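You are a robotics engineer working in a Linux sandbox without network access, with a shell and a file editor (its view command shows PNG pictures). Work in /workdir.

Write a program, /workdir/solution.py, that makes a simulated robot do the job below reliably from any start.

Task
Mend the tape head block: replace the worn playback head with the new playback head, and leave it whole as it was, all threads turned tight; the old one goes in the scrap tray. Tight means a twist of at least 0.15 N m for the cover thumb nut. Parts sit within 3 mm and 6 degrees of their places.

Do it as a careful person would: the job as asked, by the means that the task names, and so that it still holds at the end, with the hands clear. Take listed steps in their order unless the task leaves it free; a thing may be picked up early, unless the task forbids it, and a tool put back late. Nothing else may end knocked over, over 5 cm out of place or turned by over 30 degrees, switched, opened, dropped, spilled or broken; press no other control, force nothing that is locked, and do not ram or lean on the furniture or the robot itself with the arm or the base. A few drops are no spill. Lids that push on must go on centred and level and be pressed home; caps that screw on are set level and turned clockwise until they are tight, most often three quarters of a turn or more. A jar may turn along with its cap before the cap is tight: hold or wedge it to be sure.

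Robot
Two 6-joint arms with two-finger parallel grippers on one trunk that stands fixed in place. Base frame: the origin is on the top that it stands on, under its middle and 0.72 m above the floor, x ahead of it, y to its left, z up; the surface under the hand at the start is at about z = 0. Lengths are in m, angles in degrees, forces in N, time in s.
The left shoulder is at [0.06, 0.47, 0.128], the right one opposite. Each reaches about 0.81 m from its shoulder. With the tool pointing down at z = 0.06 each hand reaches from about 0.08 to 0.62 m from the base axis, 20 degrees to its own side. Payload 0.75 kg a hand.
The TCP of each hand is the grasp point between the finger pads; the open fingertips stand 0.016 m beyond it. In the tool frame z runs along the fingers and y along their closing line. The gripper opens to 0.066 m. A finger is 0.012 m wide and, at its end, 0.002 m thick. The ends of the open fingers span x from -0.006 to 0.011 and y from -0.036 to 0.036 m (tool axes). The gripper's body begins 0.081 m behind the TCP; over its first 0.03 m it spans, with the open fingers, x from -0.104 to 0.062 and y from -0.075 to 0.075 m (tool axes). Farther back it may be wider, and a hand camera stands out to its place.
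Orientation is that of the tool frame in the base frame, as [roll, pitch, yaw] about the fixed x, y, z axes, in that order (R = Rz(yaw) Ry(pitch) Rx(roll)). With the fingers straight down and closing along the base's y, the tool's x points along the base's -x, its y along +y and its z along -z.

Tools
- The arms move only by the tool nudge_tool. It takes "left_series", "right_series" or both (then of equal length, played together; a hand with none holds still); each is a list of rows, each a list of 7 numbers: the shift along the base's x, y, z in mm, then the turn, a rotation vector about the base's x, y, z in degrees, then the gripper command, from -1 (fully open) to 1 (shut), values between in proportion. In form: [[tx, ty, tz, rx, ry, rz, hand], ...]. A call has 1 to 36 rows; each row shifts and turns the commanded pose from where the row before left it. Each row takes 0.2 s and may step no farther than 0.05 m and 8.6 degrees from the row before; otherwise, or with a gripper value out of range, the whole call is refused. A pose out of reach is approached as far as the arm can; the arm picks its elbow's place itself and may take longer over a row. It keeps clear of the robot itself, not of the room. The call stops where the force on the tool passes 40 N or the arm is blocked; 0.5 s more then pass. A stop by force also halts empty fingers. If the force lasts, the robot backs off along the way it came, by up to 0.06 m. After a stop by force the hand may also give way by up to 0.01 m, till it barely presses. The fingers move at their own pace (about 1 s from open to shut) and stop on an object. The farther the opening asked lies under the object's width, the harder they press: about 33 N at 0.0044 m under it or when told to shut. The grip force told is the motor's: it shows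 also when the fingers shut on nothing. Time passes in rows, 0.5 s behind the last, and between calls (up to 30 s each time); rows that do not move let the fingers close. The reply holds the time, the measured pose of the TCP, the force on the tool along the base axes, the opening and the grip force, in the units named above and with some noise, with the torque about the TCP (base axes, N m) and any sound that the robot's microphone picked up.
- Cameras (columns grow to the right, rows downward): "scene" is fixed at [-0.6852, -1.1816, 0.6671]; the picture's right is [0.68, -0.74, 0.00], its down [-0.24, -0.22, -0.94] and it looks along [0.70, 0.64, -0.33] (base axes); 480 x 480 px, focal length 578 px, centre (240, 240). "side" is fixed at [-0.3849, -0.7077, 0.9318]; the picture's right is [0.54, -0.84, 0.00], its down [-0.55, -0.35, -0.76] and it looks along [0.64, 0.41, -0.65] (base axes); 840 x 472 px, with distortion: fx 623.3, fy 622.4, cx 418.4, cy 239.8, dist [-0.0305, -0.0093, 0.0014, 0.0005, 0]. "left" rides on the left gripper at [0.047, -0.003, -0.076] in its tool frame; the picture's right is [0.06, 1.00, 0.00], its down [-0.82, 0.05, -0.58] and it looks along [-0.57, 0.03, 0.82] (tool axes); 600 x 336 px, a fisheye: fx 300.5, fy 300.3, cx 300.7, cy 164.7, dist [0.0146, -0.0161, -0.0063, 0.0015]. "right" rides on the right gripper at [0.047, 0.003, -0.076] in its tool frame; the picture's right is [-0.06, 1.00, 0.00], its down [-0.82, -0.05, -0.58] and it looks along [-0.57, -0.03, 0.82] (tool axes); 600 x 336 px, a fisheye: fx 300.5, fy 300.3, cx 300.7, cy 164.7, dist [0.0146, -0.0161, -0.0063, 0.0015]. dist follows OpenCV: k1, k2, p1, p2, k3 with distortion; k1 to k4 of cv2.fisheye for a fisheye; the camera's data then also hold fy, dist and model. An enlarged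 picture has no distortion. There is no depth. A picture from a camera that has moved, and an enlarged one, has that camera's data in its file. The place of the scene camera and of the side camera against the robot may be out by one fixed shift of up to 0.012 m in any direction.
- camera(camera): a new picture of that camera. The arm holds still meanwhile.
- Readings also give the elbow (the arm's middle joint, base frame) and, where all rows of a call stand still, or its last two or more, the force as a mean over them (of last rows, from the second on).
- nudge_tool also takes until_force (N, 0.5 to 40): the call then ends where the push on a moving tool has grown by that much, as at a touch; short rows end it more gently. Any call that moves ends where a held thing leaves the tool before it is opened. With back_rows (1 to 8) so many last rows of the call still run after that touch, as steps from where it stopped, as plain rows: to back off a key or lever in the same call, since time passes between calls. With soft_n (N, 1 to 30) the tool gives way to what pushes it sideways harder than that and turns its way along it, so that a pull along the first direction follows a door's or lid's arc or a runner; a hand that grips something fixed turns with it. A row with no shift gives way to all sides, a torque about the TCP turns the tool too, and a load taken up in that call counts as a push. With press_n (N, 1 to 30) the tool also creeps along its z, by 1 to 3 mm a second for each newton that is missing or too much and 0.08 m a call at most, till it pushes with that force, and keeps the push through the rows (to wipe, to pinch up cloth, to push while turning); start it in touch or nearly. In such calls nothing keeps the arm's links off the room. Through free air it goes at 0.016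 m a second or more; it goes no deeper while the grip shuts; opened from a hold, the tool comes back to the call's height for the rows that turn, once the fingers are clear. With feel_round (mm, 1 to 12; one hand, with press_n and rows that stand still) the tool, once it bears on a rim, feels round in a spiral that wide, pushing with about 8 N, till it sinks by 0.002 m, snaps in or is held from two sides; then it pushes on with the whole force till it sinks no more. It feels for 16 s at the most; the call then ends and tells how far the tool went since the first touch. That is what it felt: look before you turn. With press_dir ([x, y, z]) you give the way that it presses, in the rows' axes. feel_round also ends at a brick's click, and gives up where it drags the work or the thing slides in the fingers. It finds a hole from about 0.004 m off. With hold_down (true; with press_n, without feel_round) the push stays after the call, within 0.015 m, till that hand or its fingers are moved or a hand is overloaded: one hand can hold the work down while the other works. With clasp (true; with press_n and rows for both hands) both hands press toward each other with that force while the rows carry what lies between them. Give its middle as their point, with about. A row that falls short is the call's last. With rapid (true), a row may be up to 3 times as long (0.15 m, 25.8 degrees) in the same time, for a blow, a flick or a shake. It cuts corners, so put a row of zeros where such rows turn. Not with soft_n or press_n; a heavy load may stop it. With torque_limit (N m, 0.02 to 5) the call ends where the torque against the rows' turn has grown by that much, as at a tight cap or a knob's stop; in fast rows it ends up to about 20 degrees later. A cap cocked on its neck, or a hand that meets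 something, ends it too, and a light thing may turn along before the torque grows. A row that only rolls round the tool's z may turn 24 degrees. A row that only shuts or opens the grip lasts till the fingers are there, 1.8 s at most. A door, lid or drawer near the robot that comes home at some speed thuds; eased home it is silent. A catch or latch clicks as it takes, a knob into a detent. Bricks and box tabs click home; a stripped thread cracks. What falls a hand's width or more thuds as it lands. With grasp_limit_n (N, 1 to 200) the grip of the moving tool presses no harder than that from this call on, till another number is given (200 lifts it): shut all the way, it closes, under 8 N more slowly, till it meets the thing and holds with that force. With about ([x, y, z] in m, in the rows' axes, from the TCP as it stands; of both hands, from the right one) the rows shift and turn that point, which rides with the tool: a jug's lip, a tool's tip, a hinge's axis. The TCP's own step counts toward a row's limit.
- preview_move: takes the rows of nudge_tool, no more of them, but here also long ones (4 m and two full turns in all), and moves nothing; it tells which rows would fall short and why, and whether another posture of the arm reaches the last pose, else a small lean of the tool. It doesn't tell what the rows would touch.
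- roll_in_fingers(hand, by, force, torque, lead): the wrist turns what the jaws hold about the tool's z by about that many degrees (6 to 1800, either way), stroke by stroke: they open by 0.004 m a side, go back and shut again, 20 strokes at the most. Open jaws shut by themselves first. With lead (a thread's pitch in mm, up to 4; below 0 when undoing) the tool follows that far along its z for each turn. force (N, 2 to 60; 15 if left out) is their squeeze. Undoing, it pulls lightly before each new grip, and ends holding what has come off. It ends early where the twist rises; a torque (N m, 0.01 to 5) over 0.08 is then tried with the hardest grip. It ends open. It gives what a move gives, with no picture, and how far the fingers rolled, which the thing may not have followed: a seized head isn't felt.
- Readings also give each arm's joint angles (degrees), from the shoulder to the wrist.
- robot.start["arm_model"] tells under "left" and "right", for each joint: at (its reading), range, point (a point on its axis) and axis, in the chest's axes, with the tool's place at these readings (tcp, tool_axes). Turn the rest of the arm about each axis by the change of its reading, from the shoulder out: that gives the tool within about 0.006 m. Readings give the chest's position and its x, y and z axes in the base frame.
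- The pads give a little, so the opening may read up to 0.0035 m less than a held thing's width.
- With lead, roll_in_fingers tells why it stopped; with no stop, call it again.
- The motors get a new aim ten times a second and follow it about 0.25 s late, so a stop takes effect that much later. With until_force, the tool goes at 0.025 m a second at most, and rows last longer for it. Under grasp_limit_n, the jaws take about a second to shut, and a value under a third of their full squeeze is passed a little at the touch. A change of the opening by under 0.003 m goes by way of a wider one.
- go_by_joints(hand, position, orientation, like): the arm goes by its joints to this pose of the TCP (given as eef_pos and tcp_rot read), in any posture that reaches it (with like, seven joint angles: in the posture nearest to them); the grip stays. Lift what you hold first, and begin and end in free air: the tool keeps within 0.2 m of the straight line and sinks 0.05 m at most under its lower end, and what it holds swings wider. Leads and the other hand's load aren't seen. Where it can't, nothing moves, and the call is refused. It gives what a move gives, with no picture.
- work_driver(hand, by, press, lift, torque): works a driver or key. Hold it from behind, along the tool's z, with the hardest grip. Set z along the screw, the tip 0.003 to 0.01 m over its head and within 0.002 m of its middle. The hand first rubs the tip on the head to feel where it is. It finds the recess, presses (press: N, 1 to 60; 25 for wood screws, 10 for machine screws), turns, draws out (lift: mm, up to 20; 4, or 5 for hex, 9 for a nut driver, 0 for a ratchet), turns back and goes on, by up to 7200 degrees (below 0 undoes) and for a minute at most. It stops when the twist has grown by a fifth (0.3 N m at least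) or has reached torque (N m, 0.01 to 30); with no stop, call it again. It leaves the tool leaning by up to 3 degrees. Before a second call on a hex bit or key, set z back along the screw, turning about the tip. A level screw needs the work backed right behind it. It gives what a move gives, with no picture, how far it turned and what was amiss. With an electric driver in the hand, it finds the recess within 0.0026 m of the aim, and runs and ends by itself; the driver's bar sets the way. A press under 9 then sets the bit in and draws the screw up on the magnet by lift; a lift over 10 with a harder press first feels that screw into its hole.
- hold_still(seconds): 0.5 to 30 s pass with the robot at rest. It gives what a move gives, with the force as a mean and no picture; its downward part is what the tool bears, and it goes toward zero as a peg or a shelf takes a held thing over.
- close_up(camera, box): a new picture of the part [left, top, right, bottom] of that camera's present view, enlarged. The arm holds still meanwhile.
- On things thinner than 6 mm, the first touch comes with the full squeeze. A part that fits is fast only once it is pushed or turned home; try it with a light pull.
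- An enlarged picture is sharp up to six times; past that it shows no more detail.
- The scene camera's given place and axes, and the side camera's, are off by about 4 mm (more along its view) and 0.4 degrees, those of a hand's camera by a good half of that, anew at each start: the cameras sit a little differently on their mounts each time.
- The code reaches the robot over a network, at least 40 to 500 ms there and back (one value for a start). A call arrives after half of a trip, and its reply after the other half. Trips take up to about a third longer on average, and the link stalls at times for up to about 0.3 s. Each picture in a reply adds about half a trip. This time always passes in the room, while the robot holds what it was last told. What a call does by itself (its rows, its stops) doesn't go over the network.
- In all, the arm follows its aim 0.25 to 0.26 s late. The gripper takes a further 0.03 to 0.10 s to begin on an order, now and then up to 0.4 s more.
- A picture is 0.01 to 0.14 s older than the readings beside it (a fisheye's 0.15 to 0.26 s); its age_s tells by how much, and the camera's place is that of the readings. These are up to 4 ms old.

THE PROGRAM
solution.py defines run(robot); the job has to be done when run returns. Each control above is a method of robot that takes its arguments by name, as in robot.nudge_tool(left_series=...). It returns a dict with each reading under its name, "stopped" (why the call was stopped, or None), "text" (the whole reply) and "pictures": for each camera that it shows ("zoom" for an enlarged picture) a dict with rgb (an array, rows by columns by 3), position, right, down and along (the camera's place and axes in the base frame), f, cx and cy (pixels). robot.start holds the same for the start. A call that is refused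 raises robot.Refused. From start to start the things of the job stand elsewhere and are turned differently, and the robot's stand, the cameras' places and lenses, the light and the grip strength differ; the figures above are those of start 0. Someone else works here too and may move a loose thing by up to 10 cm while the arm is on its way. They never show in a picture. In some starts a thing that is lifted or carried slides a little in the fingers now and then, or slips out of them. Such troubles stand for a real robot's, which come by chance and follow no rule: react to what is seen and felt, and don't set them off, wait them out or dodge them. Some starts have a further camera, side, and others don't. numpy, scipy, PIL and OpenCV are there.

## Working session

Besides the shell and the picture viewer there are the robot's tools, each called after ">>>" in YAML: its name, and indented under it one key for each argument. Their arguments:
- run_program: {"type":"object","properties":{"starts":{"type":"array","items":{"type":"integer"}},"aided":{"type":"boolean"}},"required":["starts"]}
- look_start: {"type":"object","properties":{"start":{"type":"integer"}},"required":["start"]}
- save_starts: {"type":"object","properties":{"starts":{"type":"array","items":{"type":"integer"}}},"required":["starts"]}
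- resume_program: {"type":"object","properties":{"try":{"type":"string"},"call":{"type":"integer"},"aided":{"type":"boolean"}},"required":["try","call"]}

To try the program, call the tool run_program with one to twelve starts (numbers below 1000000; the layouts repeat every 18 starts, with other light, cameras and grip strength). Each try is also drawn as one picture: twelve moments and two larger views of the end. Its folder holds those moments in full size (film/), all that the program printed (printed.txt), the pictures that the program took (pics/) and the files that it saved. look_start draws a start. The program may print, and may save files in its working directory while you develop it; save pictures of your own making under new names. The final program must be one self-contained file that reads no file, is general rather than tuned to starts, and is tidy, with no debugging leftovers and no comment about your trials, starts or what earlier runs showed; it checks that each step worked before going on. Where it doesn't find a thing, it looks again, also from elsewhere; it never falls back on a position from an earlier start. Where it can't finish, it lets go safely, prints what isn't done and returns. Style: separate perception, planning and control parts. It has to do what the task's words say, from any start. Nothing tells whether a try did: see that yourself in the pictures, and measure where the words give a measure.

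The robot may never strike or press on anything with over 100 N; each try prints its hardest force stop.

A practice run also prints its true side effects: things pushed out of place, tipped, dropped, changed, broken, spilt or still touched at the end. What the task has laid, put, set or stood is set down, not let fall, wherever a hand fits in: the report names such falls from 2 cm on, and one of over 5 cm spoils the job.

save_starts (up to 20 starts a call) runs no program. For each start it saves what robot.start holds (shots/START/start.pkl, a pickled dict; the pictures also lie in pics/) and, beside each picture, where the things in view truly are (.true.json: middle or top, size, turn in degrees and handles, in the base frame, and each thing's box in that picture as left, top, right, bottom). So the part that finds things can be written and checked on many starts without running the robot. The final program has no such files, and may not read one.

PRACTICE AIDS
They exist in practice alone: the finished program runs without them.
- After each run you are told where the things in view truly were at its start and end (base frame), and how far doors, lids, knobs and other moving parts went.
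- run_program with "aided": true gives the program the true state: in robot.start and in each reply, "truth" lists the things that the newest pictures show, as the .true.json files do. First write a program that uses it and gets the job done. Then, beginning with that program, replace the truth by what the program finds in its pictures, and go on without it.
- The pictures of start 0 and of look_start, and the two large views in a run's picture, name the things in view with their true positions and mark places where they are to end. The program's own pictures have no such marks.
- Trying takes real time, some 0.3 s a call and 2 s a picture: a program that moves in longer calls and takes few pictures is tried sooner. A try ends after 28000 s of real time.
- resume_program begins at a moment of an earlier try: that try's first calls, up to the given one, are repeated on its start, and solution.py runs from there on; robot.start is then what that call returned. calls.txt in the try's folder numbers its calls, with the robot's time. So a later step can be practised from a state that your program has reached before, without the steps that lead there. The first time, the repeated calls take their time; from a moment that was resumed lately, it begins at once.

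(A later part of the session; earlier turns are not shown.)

View /tmp/m1.png

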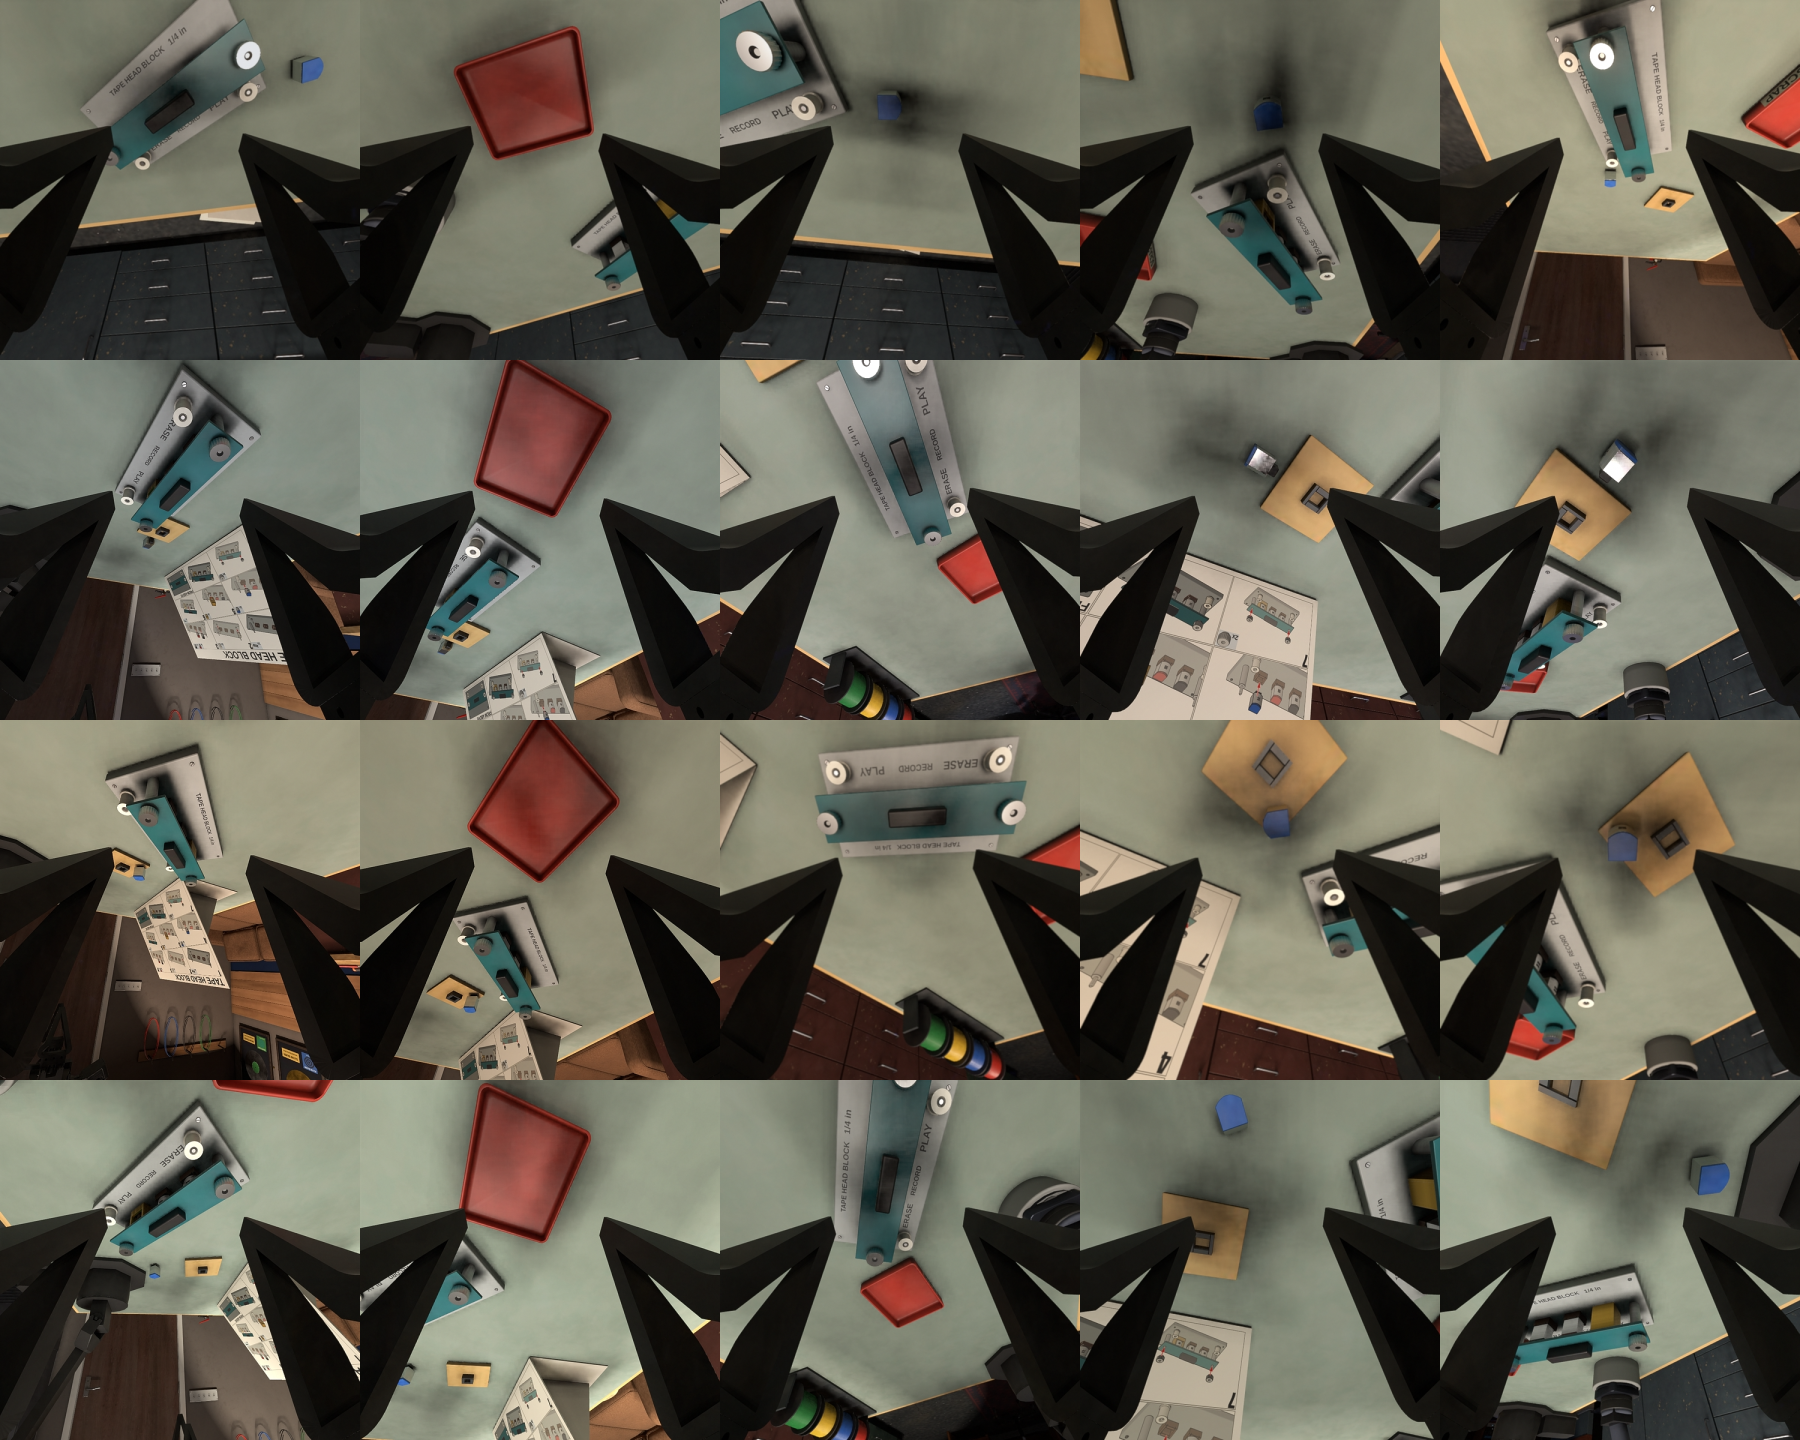

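```bash
cd /workdir; ls; ls dev dev/src; wc -l dev/src/*.py dev/*.py; cat dev/src/geom.py dev/src/shape.py dev/src/view.py
```

```text
dev
pics
runs
shots
solution.py
start0
dev:
a1.py
a2.py
bundle.py
crop.py
errdata.pkl
f1.py
j1.py
j2.py
l1.py
lib.py
m.png
m1.py
m2.png
m2.py
mont.py
parts.txt
s1.py
scene0.png
scene1.png
side0.png
side1.png
side2.png
src
t1.py
t2.py
t3.py
t4.py
t5.py
t6.py
t7.py
t8.py
w013.pkl
xbase.py
xbuild.sh

dev/src:
arm.py
fit.py
geom.py
kin.py
models.py
plan.py
shape.py
view.py
world.py
  164 dev/src/arm.py
  119 dev/src/fit.py
   77 dev/src/geom.py
   54 dev/src/kin.py
   89 dev/src/models.py
   43 dev/src/plan.py
   99 dev/src/shape.py
   50 dev/src/view.py
  112 dev/src/world.py
    7 dev/a1.py
   11 dev/a2.py
   37 dev/bundle.py
   12 dev/crop.py
   45 dev/f1.py
   17 dev/j1.py
   20 dev/j2.py
   14 dev/l1.py
   34 dev/lib.py
   27 dev/m1.py
   21 dev/m2.py
   14 dev/mont.py
   13 dev/s1.py
   28 dev/t1.py
   33 dev/t2.py
   32 dev/t3.py
   23 dev/t4.py
    4 dev/t5.py
   21 dev/t6.py
   29 dev/t7.py
   13 dev/t8.py
   94 dev/xbase.py
 1356 total
import numpy as np
import cv2
from scipy.spatial.transform import Rotation

MM = 0.001
UP = np.array([0.0, 0.0, 1.0])


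def unit(v):
    v = np.asarray(v, float)
    return v / np.maximum(np.linalg.norm(v, axis=-1, keepdims=True), 1e-12)


def wrap(degrees):
    return (degrees + 180.0) % 360.0 - 180.0


def rot(vector):
    """Rotation matrix of a rotation vector in degrees."""
    return cv2.Rodrigues(np.radians(np.asarray(vector, float)))[0]


def rotvec(matrix):
    """Rotation vector in degrees of a rotation matrix."""
    return np.degrees(Rotation.from_matrix(matrix[:3, :3]).as_rotvec())


def frame(position=(0, 0, 0), axes=None):
    pose = np.eye(4)
    pose[:3, 3] = position
    if axes is not None:
        pose[:3, :3] = axes
    return pose


def flat(x, y, z=0.0, yaw=0.0):
    """A level frame."""
    return frame((x, y, z), rot((0, 0, yaw)))


def inv(pose):
    return frame(-pose[:3, :3].T @ pose[:3, 3], pose[:3, :3].T)


def apply(pose, points):
    return np.asarray(points, float) @ pose[:3, :3].T + pose[:3, 3]


def yaw_of(pose):
    return float(np.degrees(np.arctan2(pose[1, 0], pose[0, 0])))


def twist(step):
    """The frame displaced by a step (shift in m, turn in radians)."""
    return frame(step[:3], rot(np.degrees(step[3:])))


def untwist(pose):
    return np.concatenate([pose[:3, 3], Rotation.from_matrix(pose[:3, :3]).as_rotvec()])


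def skew(v):
    return np.array([[0, -v[2], v[1]], [v[2], 0, -v[0]], [-v[1], v[0], 0]])


def adjoint(pose):
    """Carries a small step from the pose's own frame into its parent frame."""
    out = np.zeros((6, 6))
    out[:3, :3] = out[3:, 3:] = pose[:3, :3]
    out[:3, 3:] = skew(pose[:3, 3]) @ pose[:3, :3]
    return out


def spread(shift_mm, turn_deg):
    """Covariance of a step with these standard deviations."""
    sigma = np.concatenate([np.broadcast_to(shift_mm, 3) * MM, np.radians(np.broadcast_to(turn_deg, 3))])
    return np.diag(sigma ** 2)
class Shape:
    """A rigid thing as convex solids, which hide what is behind them, and points on its edges."""

    def __init__(self, spacing=2.0):
        self.spacing = spacing * MM
        self.solids = []
        self.edges = np.zeros((0, 15))  # point, tangent, two face normals, smooth, weight, tag
        self.tags = ['']

    def _edge(self, a, b, normal_a, normal_b, smooth, weight, tag):
        if weight <= 0:
            return
        if tag not in self.tags:
            self.tags.append(tag)
        length = np.linalg.norm(b - a)
        count = max(1, round(length / self.spacing))
        share = min(1.0, 1.5 * length / self.spacing)
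        rest = np.concatenate([(b - a) / length, normal_a, normal_b, [smooth, weight * share, self.tags.index(tag)]])
        points = a + np.outer((np.arange(count) + 0.5) / count, b - a)
        self.edges = np.vstack([self.edges, np.hstack([points, np.tile(rest, (count, 1))])])

    def prism(self, outline, bottom, top, weights=(1, 1, 1), tag=''):
        """Adds an upright prism (mm); weights tell how well its bottom, side and top edges show."""
        ring = np.asarray(outline, float) * MM
        along = np.roll(ring, -1, 0) - ring
        normals = unit(np.column_stack([along[:, 1], -along[:, 0], 0 * along[:, 0]]))
        low, high = (np.column_stack([ring, np.full(len(ring), z * MM)]) for z in (bottom, top))
        for i, normal in enumerate(normals):
            j = (i + 1) % len(ring)
            self._edge(low[i], low[j], normal, -UP, False, weights[0], tag + ' bottom')
            self._edge(low[i], high[i], normal, normals[i - 1], normal @ normals[i - 1] > 0.85, weights[1], tag + ' side')
            self._edge(high[i], high[j], normal, UP, False, weights[2], tag + ' top')
        planes = np.vstack([normals, UP, -UP])
        offsets = np.concatenate([np.sum(normals * low, 1), [top * MM, -bottom * MM]])
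        self._solid(planes, offsets, np.vstack([low, high]))
        return self

    def _solid(self, planes, offsets, corners):
        middle = (corners.min(0) + corners.max(0)) / 2
        self.solids.append((planes, offsets, middle, np.linalg.norm(corners - middle, axis=1).max(), corners))

    def mark(self, points, normal=UP, weight=1.0, closed=True, tag=''):
        """Adds a line (mm) drawn on a face."""
        points = np.asarray(points, float) * MM
        for i in range(len(points) - (not closed)):
            self._edge(points[i], points[(i + 1) % len(points)], normal, normal, False, weight, tag)
        return self

    def add(self, other, pose):
        """Adds another shape at a pose."""
        edges = other.edges.copy()
        edges[:, :3] = apply(pose, edges[:, :3])
        for k in (3, 6, 9):
            edges[:, k:k + 3] = edges[:, k:k + 3] @ pose[:3, :3].T
        self.tags += [tag for tag in other.tags if tag not in self.tags]
        edges[:, 14] = np.array([self.tags.index(tag) for tag in other.tags])[edges[:, 14].astype(int)]
        self.edges = np.vstack([self.edges, edges])
        for planes, offsets, _, _, corners in other.solids:
            planes = planes @ pose[:3, :3].T
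            self._solid(planes, offsets + planes @ pose[:3, 3], apply(pose, corners))
        return self

    def hides(self, eye, points, margin=-0.15 * MM):
        """Which of the points the solids, grown by a margin, hide from the eye."""
        hidden = np.zeros(len(points), bool)
        rays = points - eye
        directions = unit(rays)
        for planes, offsets, middle, radius, _ in self.solids:
            miss = np.linalg.norm(np.cross(directions, middle - eye), axis=1)
            near = np.flatnonzero((miss < radius + abs(margin)) & ~hidden)
            if len(near):
                rate = rays[near] @ planes.T
                rate[np.abs(rate) < 1e-12] = 1e-12
                crossing = (offsets + margin - planes @ eye) / rate
                enter = np.where(rate < 0, crossing, 0).max(1)
                leave = np.where(rate > 0, crossing, 1).min(1)
                hidden[near[enter < np.minimum(leave, 1)]] = True
        return hidden

    def seen_from(self, eye):
        """The edge points that the shape itself leaves in view of the eye."""
        sight = unit(eye - self.edges[:, :3])
        a, b = np.sum(self.edges[:, 6:9] * sight, 1), np.sum(self.edges[:, 9:12] * sight, 1)
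        shown = np.where(self.edges[:, 12] > 0, (a > 0) != (b > 0), np.maximum(a, b) > 0.03)
        edges = self.edges[shown]
        return edges[~self.hides(eye, edges[:, :3])]


def rectangle(length, width, x=0.0, y=0.0):
    return np.array([[-1, -1], [1, -1], [1, 1], [-1, 1]]) * [length / 2, width / 2] + [x, y]


def circle(diameter, x=0.0, y=0.0, sides=24):
    angles = np.arange(sides) * 2 * np.pi / sides
    return np.column_stack([np.cos(angles), np.sin(angles)]) * diameter / 2 * (1 + 3.3 / sides ** 2) + [x, y]


def at_height(outline, z):
    return np.column_stack([outline, np.full(len(outline), z)])
class View:
    """A picture with its camera."""

    def __init__(self, picture):
        self.rgb = np.ascontiguousarray(picture['rgb'][:, :, :3])
        self.size = np.array(self.rgb.shape[1::-1])
        axes = np.column_stack([picture['right'], picture['down'], picture['along']])
        self.pose = frame(picture['position'], Rotation.from_matrix(axes).as_matrix())
        self.focal = np.array([picture['f'], picture.get('fy', picture['f'])])
        self.centre = np.array([picture['cx'], picture['cy']]) - 0.5
        self.dist = np.asarray(picture.get('dist', np.zeros(5)), float)
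        self.fisheye = picture.get('model') == 'fisheye'
        self.tone = cv2.GaussianBlur(np.sqrt(self.rgb.astype(np.float32) + 8), (0, 0), 0.7)
        self.blocked = np.zeros(self.rgb.shape[:2], bool)

    def project(self, points):
        """Pixels of points given in the camera's frame."""
        points = np.asarray(points, float)
        k = self.dist
        if self.fisheye:
            radius = np.maximum(np.hypot(points[..., 0], points[..., 1]), 1e-9)
            angle = np.minimum(np.arctan2(radius, points[..., 2]), 1.45)
            bent = angle * (1 + k[0] * angle ** 2 + k[1] * angle ** 4 + k[2] * angle ** 6 + k[3] * angle ** 8)
            plane = points[..., :2] * (bent / radius)[..., None]
        else:
            plane = np.clip(points[..., :2] / np.maximum(points[..., 2:], 1e-4), -50, 50)
            x, y = plane[..., 0], plane[..., 1]
            r2 = np.minimum(x * x + y * y, 1.5)
            plane = plane * (1 + k[0] * r2 + k[1] * r2 ** 2)[..., None] + np.stack(
                [2 * k[2] * x * y + k[3] * (r2 + 2 * x * x), k[2] * (r2 + 2 * y * y) + 2 * k[3] * x * y], -1)
        return plane * self.focal + self.centre

    def rays(self, pixels):
        """Directions, in the camera's frame, in which the pixels look."""
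        plane = ((np.asarray(pixels, float).reshape(-1, 1, 2) - self.centre) / self.focal)
        if self.fisheye:
            plane = cv2.fisheye.undistortPoints(plane, np.eye(3), self.dist)
        else:
            plane = cv2.undistortPoints(plane, np.eye(3), self.dist)
        return unit(np.column_stack([plane.reshape(-1, 2), np.ones(len(plane))]))

    def shows(self, pixels, border=3):
        """Which pixels lie in the picture and clear of the fingers."""
        inside = np.all((pixels >= border) & (pixels <= self.size - 1 - border), -1)
        index = np.clip(np.rint(pixels), 0, self.size - 1).astype(int)
        return inside & ~self.blocked[index[..., 1], index[..., 0]]

    def sample(self, image, pixels):
        pixels = pixels.astype(np.float32)
        return cv2.remap(image, pixels[..., 0], pixels[..., 1], cv2.INTER_LINEAR, borderMode=cv2.BORDER_REPLICATE)
```

```bash
cd /workdir; cat dev/src/fit.py dev/src/kin.py dev/src/models.py
```

```text
class Trace:
    """The edges of a shape as a view would show them, with the shape at a pose in the camera's frame."""

    def __init__(self, view, shape, pose, screens=()):
        eye = inv(pose)[:3, 3]
        edges = shape.seen_from(eye)
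        points = apply(pose, edges[:, :3])
        keep = (points[:, 2] > 0.01) & view.shows(view.project(points))
        edges, points = edges[keep], points[keep]
        for screen, screen_pose in screens:
            back = inv(screen_pose)
            keep = ~screen.hides(back[:3, 3], apply(back, points), margin=0.0)
            edges, points = edges[keep], points[keep]
        self.view, self.edges, self.pose = view, edges, pose
        self.pixels = view.project(points)
        along = view.project(points + 1e-4 * edges[:, 3:6] @ pose[:3, :3].T) - self.pixels
        stride = np.linalg.norm(along, axis=1) * shape.spacing / 1e-4
        self.along = unit(along)
        self.across = self.along[:, ::-1] * [1, -1]
        self.weights = edges[:, 13] * np.minimum(stride / 5.0, 1.0)
        slope = np.stack([np.sum((view.project(points + 1e-5 * axis) - self.pixels) * self.across, 1) / 1e-5
                          for axis in pose[:3, :3].T], 1)
        self.slopes = np.hstack([slope, np.cross(edges[:, :3], slope)])

    def contrast(self, reach):
        """Edge strength from 0 to 1 at whole pixels across each edge point, from -reach to reach."""
        offsets = np.arange(-reach - 1, reach + 2)
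        lines = self.pixels[:, None] + offsets[:, None] * self.across[:, None]
        taps = [self.view.sample(self.view.tone, lines + k * self.along[:, None]) for k in (-2, 0, 2)]
        profile = sum(taps) / 3
        across = np.linalg.norm(profile[:, 2:] - profile[:, :-2], axis=2) / 2
        along = np.linalg.norm(taps[2] - taps[0], axis=2)[:, 1:-1] / 4
        strength = np.maximum(across - along, 0)
        return strength * self.view.shows(lines[:, 1:-1], 1)

    def match(self, tolerance):
        """For each edge point the offset to the likeliest edge in the picture, and the trust in it."""
        reach = int(np.ceil(2.5 * tolerance)) + 2
        strength = self.contrast(reach)
        left, middle, right = strength[:, :-2], strength[:, 1:-1], strength[:, 2:]
        peak = (middle > left) & (middle >= right)
        offsets = np.arange(1 - reach, reach) + np.where(
            peak, 0.5 * (left - right) / np.minimum(left + right - 2 * middle, -1e-6), 0)
        clear = middle ** 2 / (middle ** 2 + EDGE_CONTRAST ** 2)
        odds = peak * clear * np.exp(-0.5 * (offsets / tolerance) ** 2)
        best = (np.arange(len(odds)), odds.argmax(1))
        return offsets[best], odds[best] ** 2 / (odds.sum(1) + 1e-6)


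EDGE_CONTRAST = 0.25


class Fit:
    """A pose, its covariance in its own frame, and how much of the shape the picture bears out."""

    def __init__(self, pose, information, covariance, support, count):
        self.pose, self.information, self.covariance = pose, information, covariance
        self.support, self.count = support, count


def refine(view, shape, guess, prior, screens=(), tolerances=(5, 3.5, 2.5, 1.8, 1.2, 1.0, 1.0), start=None):
    """Draws the shape's edges onto those in the picture, from a guess with a prior covariance."""
    pose = guess if start is None else start
    stiffness = np.linalg.inv(prior)
    information, support, count = np.zeros((6, 6)), 0.0, 0.0
    for tolerance in tolerances:
        trace = Trace(view, shape, pose, screens)
        count = trace.weights.sum()
        if len(trace.weights) < 6:
            return Fit(pose, np.zeros((6, 6)), prior, 0.0, 0.0)
        offsets, trust = trace.match(tolerance)
        support = float(trust @ trace.weights / count)
        pull = untwist(inv(pose) @ guess)
        step = np.zeros(6)
        for _ in range(3):
            misfit = (offsets - trace.slopes @ step) / tolerance
            weights = trust * trace.weights / (1 + misfit ** 2) / (4 * tolerance ** 2)
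            information = trace.slopes.T @ (trace.slopes * weights[:, None])
            step = np.linalg.solve(information + stiffness, trace.slopes.T @ (weights * offsets) + stiffness @ pull)
        pose = pose @ twist(step)
    return Fit(pose, information, np.linalg.inv(information + stiffness), support, count)


def search(view, shape, guess, prior, screens=(), tries=3, seed=0):
    """Like refine, but first looks through the whole spread of the prior for the best starts."""
    trace = Trace(view, shape, guess, screens)
    if len(trace.weights) < 6:
        return Fit(guess, np.zeros((6, 6)), prior, 0.0, 0.0)
    root = np.linalg.cholesky(prior)
    slopes = trace.slopes @ root
    wander = np.sqrt(np.average(np.sum(slopes ** 2, 1), weights=trace.weights))
    if wander < 2.0:
        return refine(view, shape, guess, prior, screens, (3, 2, 1.4, 1.0, 1.0))
    reach = int(min(3.5 * wander, 120)) + 4
    strength = trace.contrast(reach)
    clear = strength ** 2 / (strength ** 2 + EDGE_CONTRAST ** 2)
    clear = np.maximum(clear - cv2.blur(clear, (21, 1)), 0).astype(np.float32)
    chosen = np.arange(0, len(clear), max(1, len(clear) // 350))
    clear, slopes, weights = clear[chosen], slopes[chosen], trace.weights[chosen] / trace.weights[chosen].sum()
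    rng = np.random.default_rng(seed)
    pool, blur = rng.normal(size=(4000, 6)) * 1.2, max(wander / 4, 1.5)
    gram = slopes.T @ (slopes * weights[:, None])
    while True:
        field = cv2.GaussianBlur(clear, (0, 0), sigmaX=blur, sigmaY=1e-3) * blur
        index = np.clip(np.rint(pool @ slopes.T).astype(int) + reach, 0, 2 * reach)
        scores = field[np.arange(len(field)), index] @ weights - 0.002 * np.sum(pool ** 2, 1)
        best = []
        for k in np.argsort(-scores)[:600]:
            if all((pool[k] - other) @ gram @ (pool[k] - other) > max(blur, 2.5) ** 2 for other in best):
                best.append(pool[k])
                if len(best) == 12:
                    break
        if blur <= 1.5:
            break
        jitter = np.linalg.cholesky(np.linalg.inv(gram * 3 / blur ** 2 + np.eye(6)))
        pool = np.vstack([best] + [centre + rng.normal(size=(200, 6)) @ jitter.T for centre in best])
        blur = max(blur / 1.6, 1.5)
    fits = [refine(view, shape, guess, prior, screens, start=guess @ twist(root @ draw)) for draw in best[:tries]]
    return max(fits, key=lambda fit: fit.support)
class Chain:
    """The kinematics of one arm, from the robot's own description of it."""
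    JOINTS = [0, 1, 3, 4, 5, 6]

    def __init__(self, model, chest):
        self.rest, self.limits, points, axes = (np.array(model[key], float)[self.JOINTS]
                                                for key in ('at', 'range', 'point', 'axis'))
        self.points, self.axes = points + chest, unit(axes)
        tool_axes = Rotation.from_matrix(np.array(model['tool_axes']).T).as_matrix()
        self.tool = frame(np.array(model['tcp']) + chest, tool_axes)
        self.points[5], self.axes[5] = self.tool[:3, 3], self.tool[:3, 2] * np.sign(self.axes[5] @ self.tool[:3, 2])
        self.shoulder = self.points[1]

    def forward(self, angles):
        """The tool's pose, and a point on each joint's axis and its direction."""
        carried, points, axes = np.eye(4), [], []
        for point, axis, turn in zip(self.points, self.axes, angles - self.rest):
            points.append(apply(carried, point))
            axes.append(carried[:3, :3] @ axis)
            spin = rot(axis * turn)
            carried = carried @ frame(point - spin @ point, spin)
        return carried @ self.tool, np.array(points), np.array(axes)

    def jacobian(self, angles):
        """The tool's step, in its own frame, for a radian of each joint."""
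        tool, points, axes = self.forward(angles)
        axes_of_tool = tool[:3, :3]
        return np.hstack([np.cross(axes, tool[:3, 3] - points) @ axes_of_tool, axes @ axes_of_tool]).T

    def solve(self, pose, near):
        """Joint angles for a pose, starting from angles near them; None if they do not settle."""
        angles = np.array(near, float)
        for _ in range(25):
            error = untwist(inv(self.forward(angles)[0]) @ pose)
            if np.abs(error).max() < 2e-6:
                return angles
            jacobian = self.jacobian(angles)
            step = np.degrees(np.linalg.solve(jacobian.T @ jacobian + 1e-6 * np.eye(6), jacobian.T @ error))
            angles += step * min(1.0, 25 / np.abs(step).max())
        return None

    def reach(self, pose, margin=2.0):
        """Joint angles for a pose with the elbow up; None if it lies beyond the joints' ranges."""
        wrist = apply(pose @ inv(self.tool), self.points[4])
        bearing = [np.degrees(np.arctan2(*(point - self.shoulder)[1::-1])) for point in (wrist, self.points[4])]
        angles = np.array([self.rest[0] + wrap(bearing[0] - bearing[1]) * self.axes[0, 2], 20, 80, 0, 80, 0])
        tool, _, axes = self.forward(angles)
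        angles[5] = yaw_of(inv(tool) @ pose) * axes[5] @ tool[:3, 2]
        angles = self.solve(pose, angles)
        if angles is None:
            return None
        angles = wrap(angles)
        inside = np.all((angles > self.limits[:, 0] + margin) & (angles < self.limits[:, 1] - margin))
        return angles if inside else None
STUDS = (-88.0, 88.0)
PLAY = 48.0


def head_shape():
    """A tape head standing on its plug, its curved face toward -y."""
    def outline(half):
        radius = (half ** 2 + 4.8 ** 2) / (2 * 4.8)
        angles = np.linspace(-1, 1, 9) * np.arcsin(half / radius)
        face = np.column_stack([radius * np.sin(angles), radius * (1 - np.cos(angles)) - half])
        return np.vstack([face, [[half, half], [-half, half]]])
    shape = Shape(1.5).prism(rectangle(12, 12), 0.7, 7, (0.5, 0.7, 0), 'plug')
    return shape.prism(outline(10.7), 7, 29, (0.7, 0.7, 0), 'body').prism(outline(10.85), 29, 31.9, (1, 0.7, 1), 'cap')


def socket_shape():
    shape = Shape(2.0).prism(rectangle(24.1, 24.1), 0, 9.3, (1, 0.7, 0.5), 'socket')
    return shape.mark(at_height(rectangle(13.8, 13.8), 9.3), weight=0.3)


def plate_shape():
    """The head block without the parts that come off."""
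    shape = Shape(2.5).prism(rectangle(209.2, 119.1), 4.3, 15.8, (0.5, 0.5, 1), 'plate')
    for sx in (-1, 1):
        for sy in (-1, 1):
            shape.mark(at_height(circle(5.2, sx * 96.3, sy * 51.2, 12), 17.2), tag='screw')
        shape.prism(circle(20, sx * 80, -41), 41.3, 43.3, (0, 0, 1), 'guide')
        shape.mark(at_height(circle(8.45, sx * 80, -41, 12), 43.3), tag='guide hole')
        shape.prism(circle(16, sx * 80, -41), 17, 41.3, (0, 0, 0))
    for x in STUDS:
        shape.prism(circle(13.5, x, 0), 17, 58, (0, 0.5, 0.7), 'post').prism(circle(6, x, 0, 12), 58, 73.3, (0, 0.3, 0.3), 'stud')
    for x in (-PLAY, 0, PLAY):
        shape.add(socket_shape(), flat(x * MM, 0, 17 * MM))
    for x in (-PLAY, 0):
        shape.add(head_shape(), flat(x * MM, 0, 19 * MM))
    return shape


def cover_shape():
    shape = Shape(2.5).prism(rectangle(200, 47.7), 0.4, 4, (1, 1, 1), 'cover')
    for x in STUDS:
        shape.mark(at_height(circle(7.5, x, 0, 16), 4), tag='cover hole')
    return shape.prism(rectangle(55, 14.6), 4, 17.8, (0.5, 0.5, 0.7), 'handle')


def nut_shape():
    shape = Shape(1.5).prism(circle(20.8), 0.2, 15.1, (0.7, 0.7, 1), 'nut')
    for z, normal in ((15.1, UP), (0.2, -UP)):
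        shape.mark(at_height(circle(6.7, sides=12), z), normal, tag='nut hole')
    return shape


def shield_shape():
    """The hum shield, open below, its window toward -y."""
    shape = Shape(1.5).prism(rectangle(31.2, 31.2), 0.3, 39, (1, 0.7, 0.8), 'shield')
    shape.mark(at_height(rectangle(26, 26), 0.3), -UP)
    return shape.mark([(-12.6, -15.6, 12), (12.6, -15.6, 12), (12.6, -15.6, 35.4), (-12.6, -15.6, 35.4)],
                      np.array([0.0, -1.0, 0.0]), tag='window')


def finger_shape(gap):
    """The outline of the fingertips as the hand's camera sees it, in the tool's frame."""
    shape, facing = Shape(1.5), unit([0.57, 0, -0.82])
    for side in (-1, 1):
        def spot(x, out, z):
            return x, side * (gap / MM / 2 + out), z
        shape.mark([spot(9.1, 0, 15.5), spot(-1.05, 0, 14.9), spot(-15.5, 3.9, -27.3)], facing, closed=False)
        shape.mark([spot(9.1, 1.1, 15.5), spot(14.7, 13.3, -12.6)], facing, closed=False)
    return shape


FINGER_PIECES = (
    ((9.1, 0, 15.5), (-1.05, 0, 14.9), (9.1, 1.1, 15.5), (-27.5, 7.1, -62), (20, 25, -39), (21.5, 4.5, -44)),
    ((21.5, 4.5, -44), (27, 5, -50), (27.5, 70, -50), (-27.5, 7.1, -62), (-10, 70, -70), (25, 5, -66)),
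)


def finger_mask(view, tool_in_camera, gap):
    """Which pixels the fingers cover."""
    mask = np.zeros(view.rgb.shape[:2], np.uint8)
    for side in (-1, 1):
        for piece in FINGER_PIECES:
            corners = (np.array(piece) * MM + [0, gap / 2, 0]) * [1, side, 1]
            steps = np.linspace(0, 1, 8)[:, None, None, None]
            points = apply(tool_in_camera, (corners * steps + corners[:, None] * (1 - steps)).reshape(-1, 3))
            pixels = view.project(points[points[:, 2] > 0.004])
            cv2.fillConvexPoly(mask, cv2.convexHull(np.rint(np.clip(pixels, -4000, 4000)).astype(np.int32)), 1)
    reach = 2 * int(2 + view.focal[0] / 200) + 1
    return cv2.dilate(mask, cv2.getStructuringElement(cv2.MORPH_ELLIPSE, (reach, reach))) > 0
```

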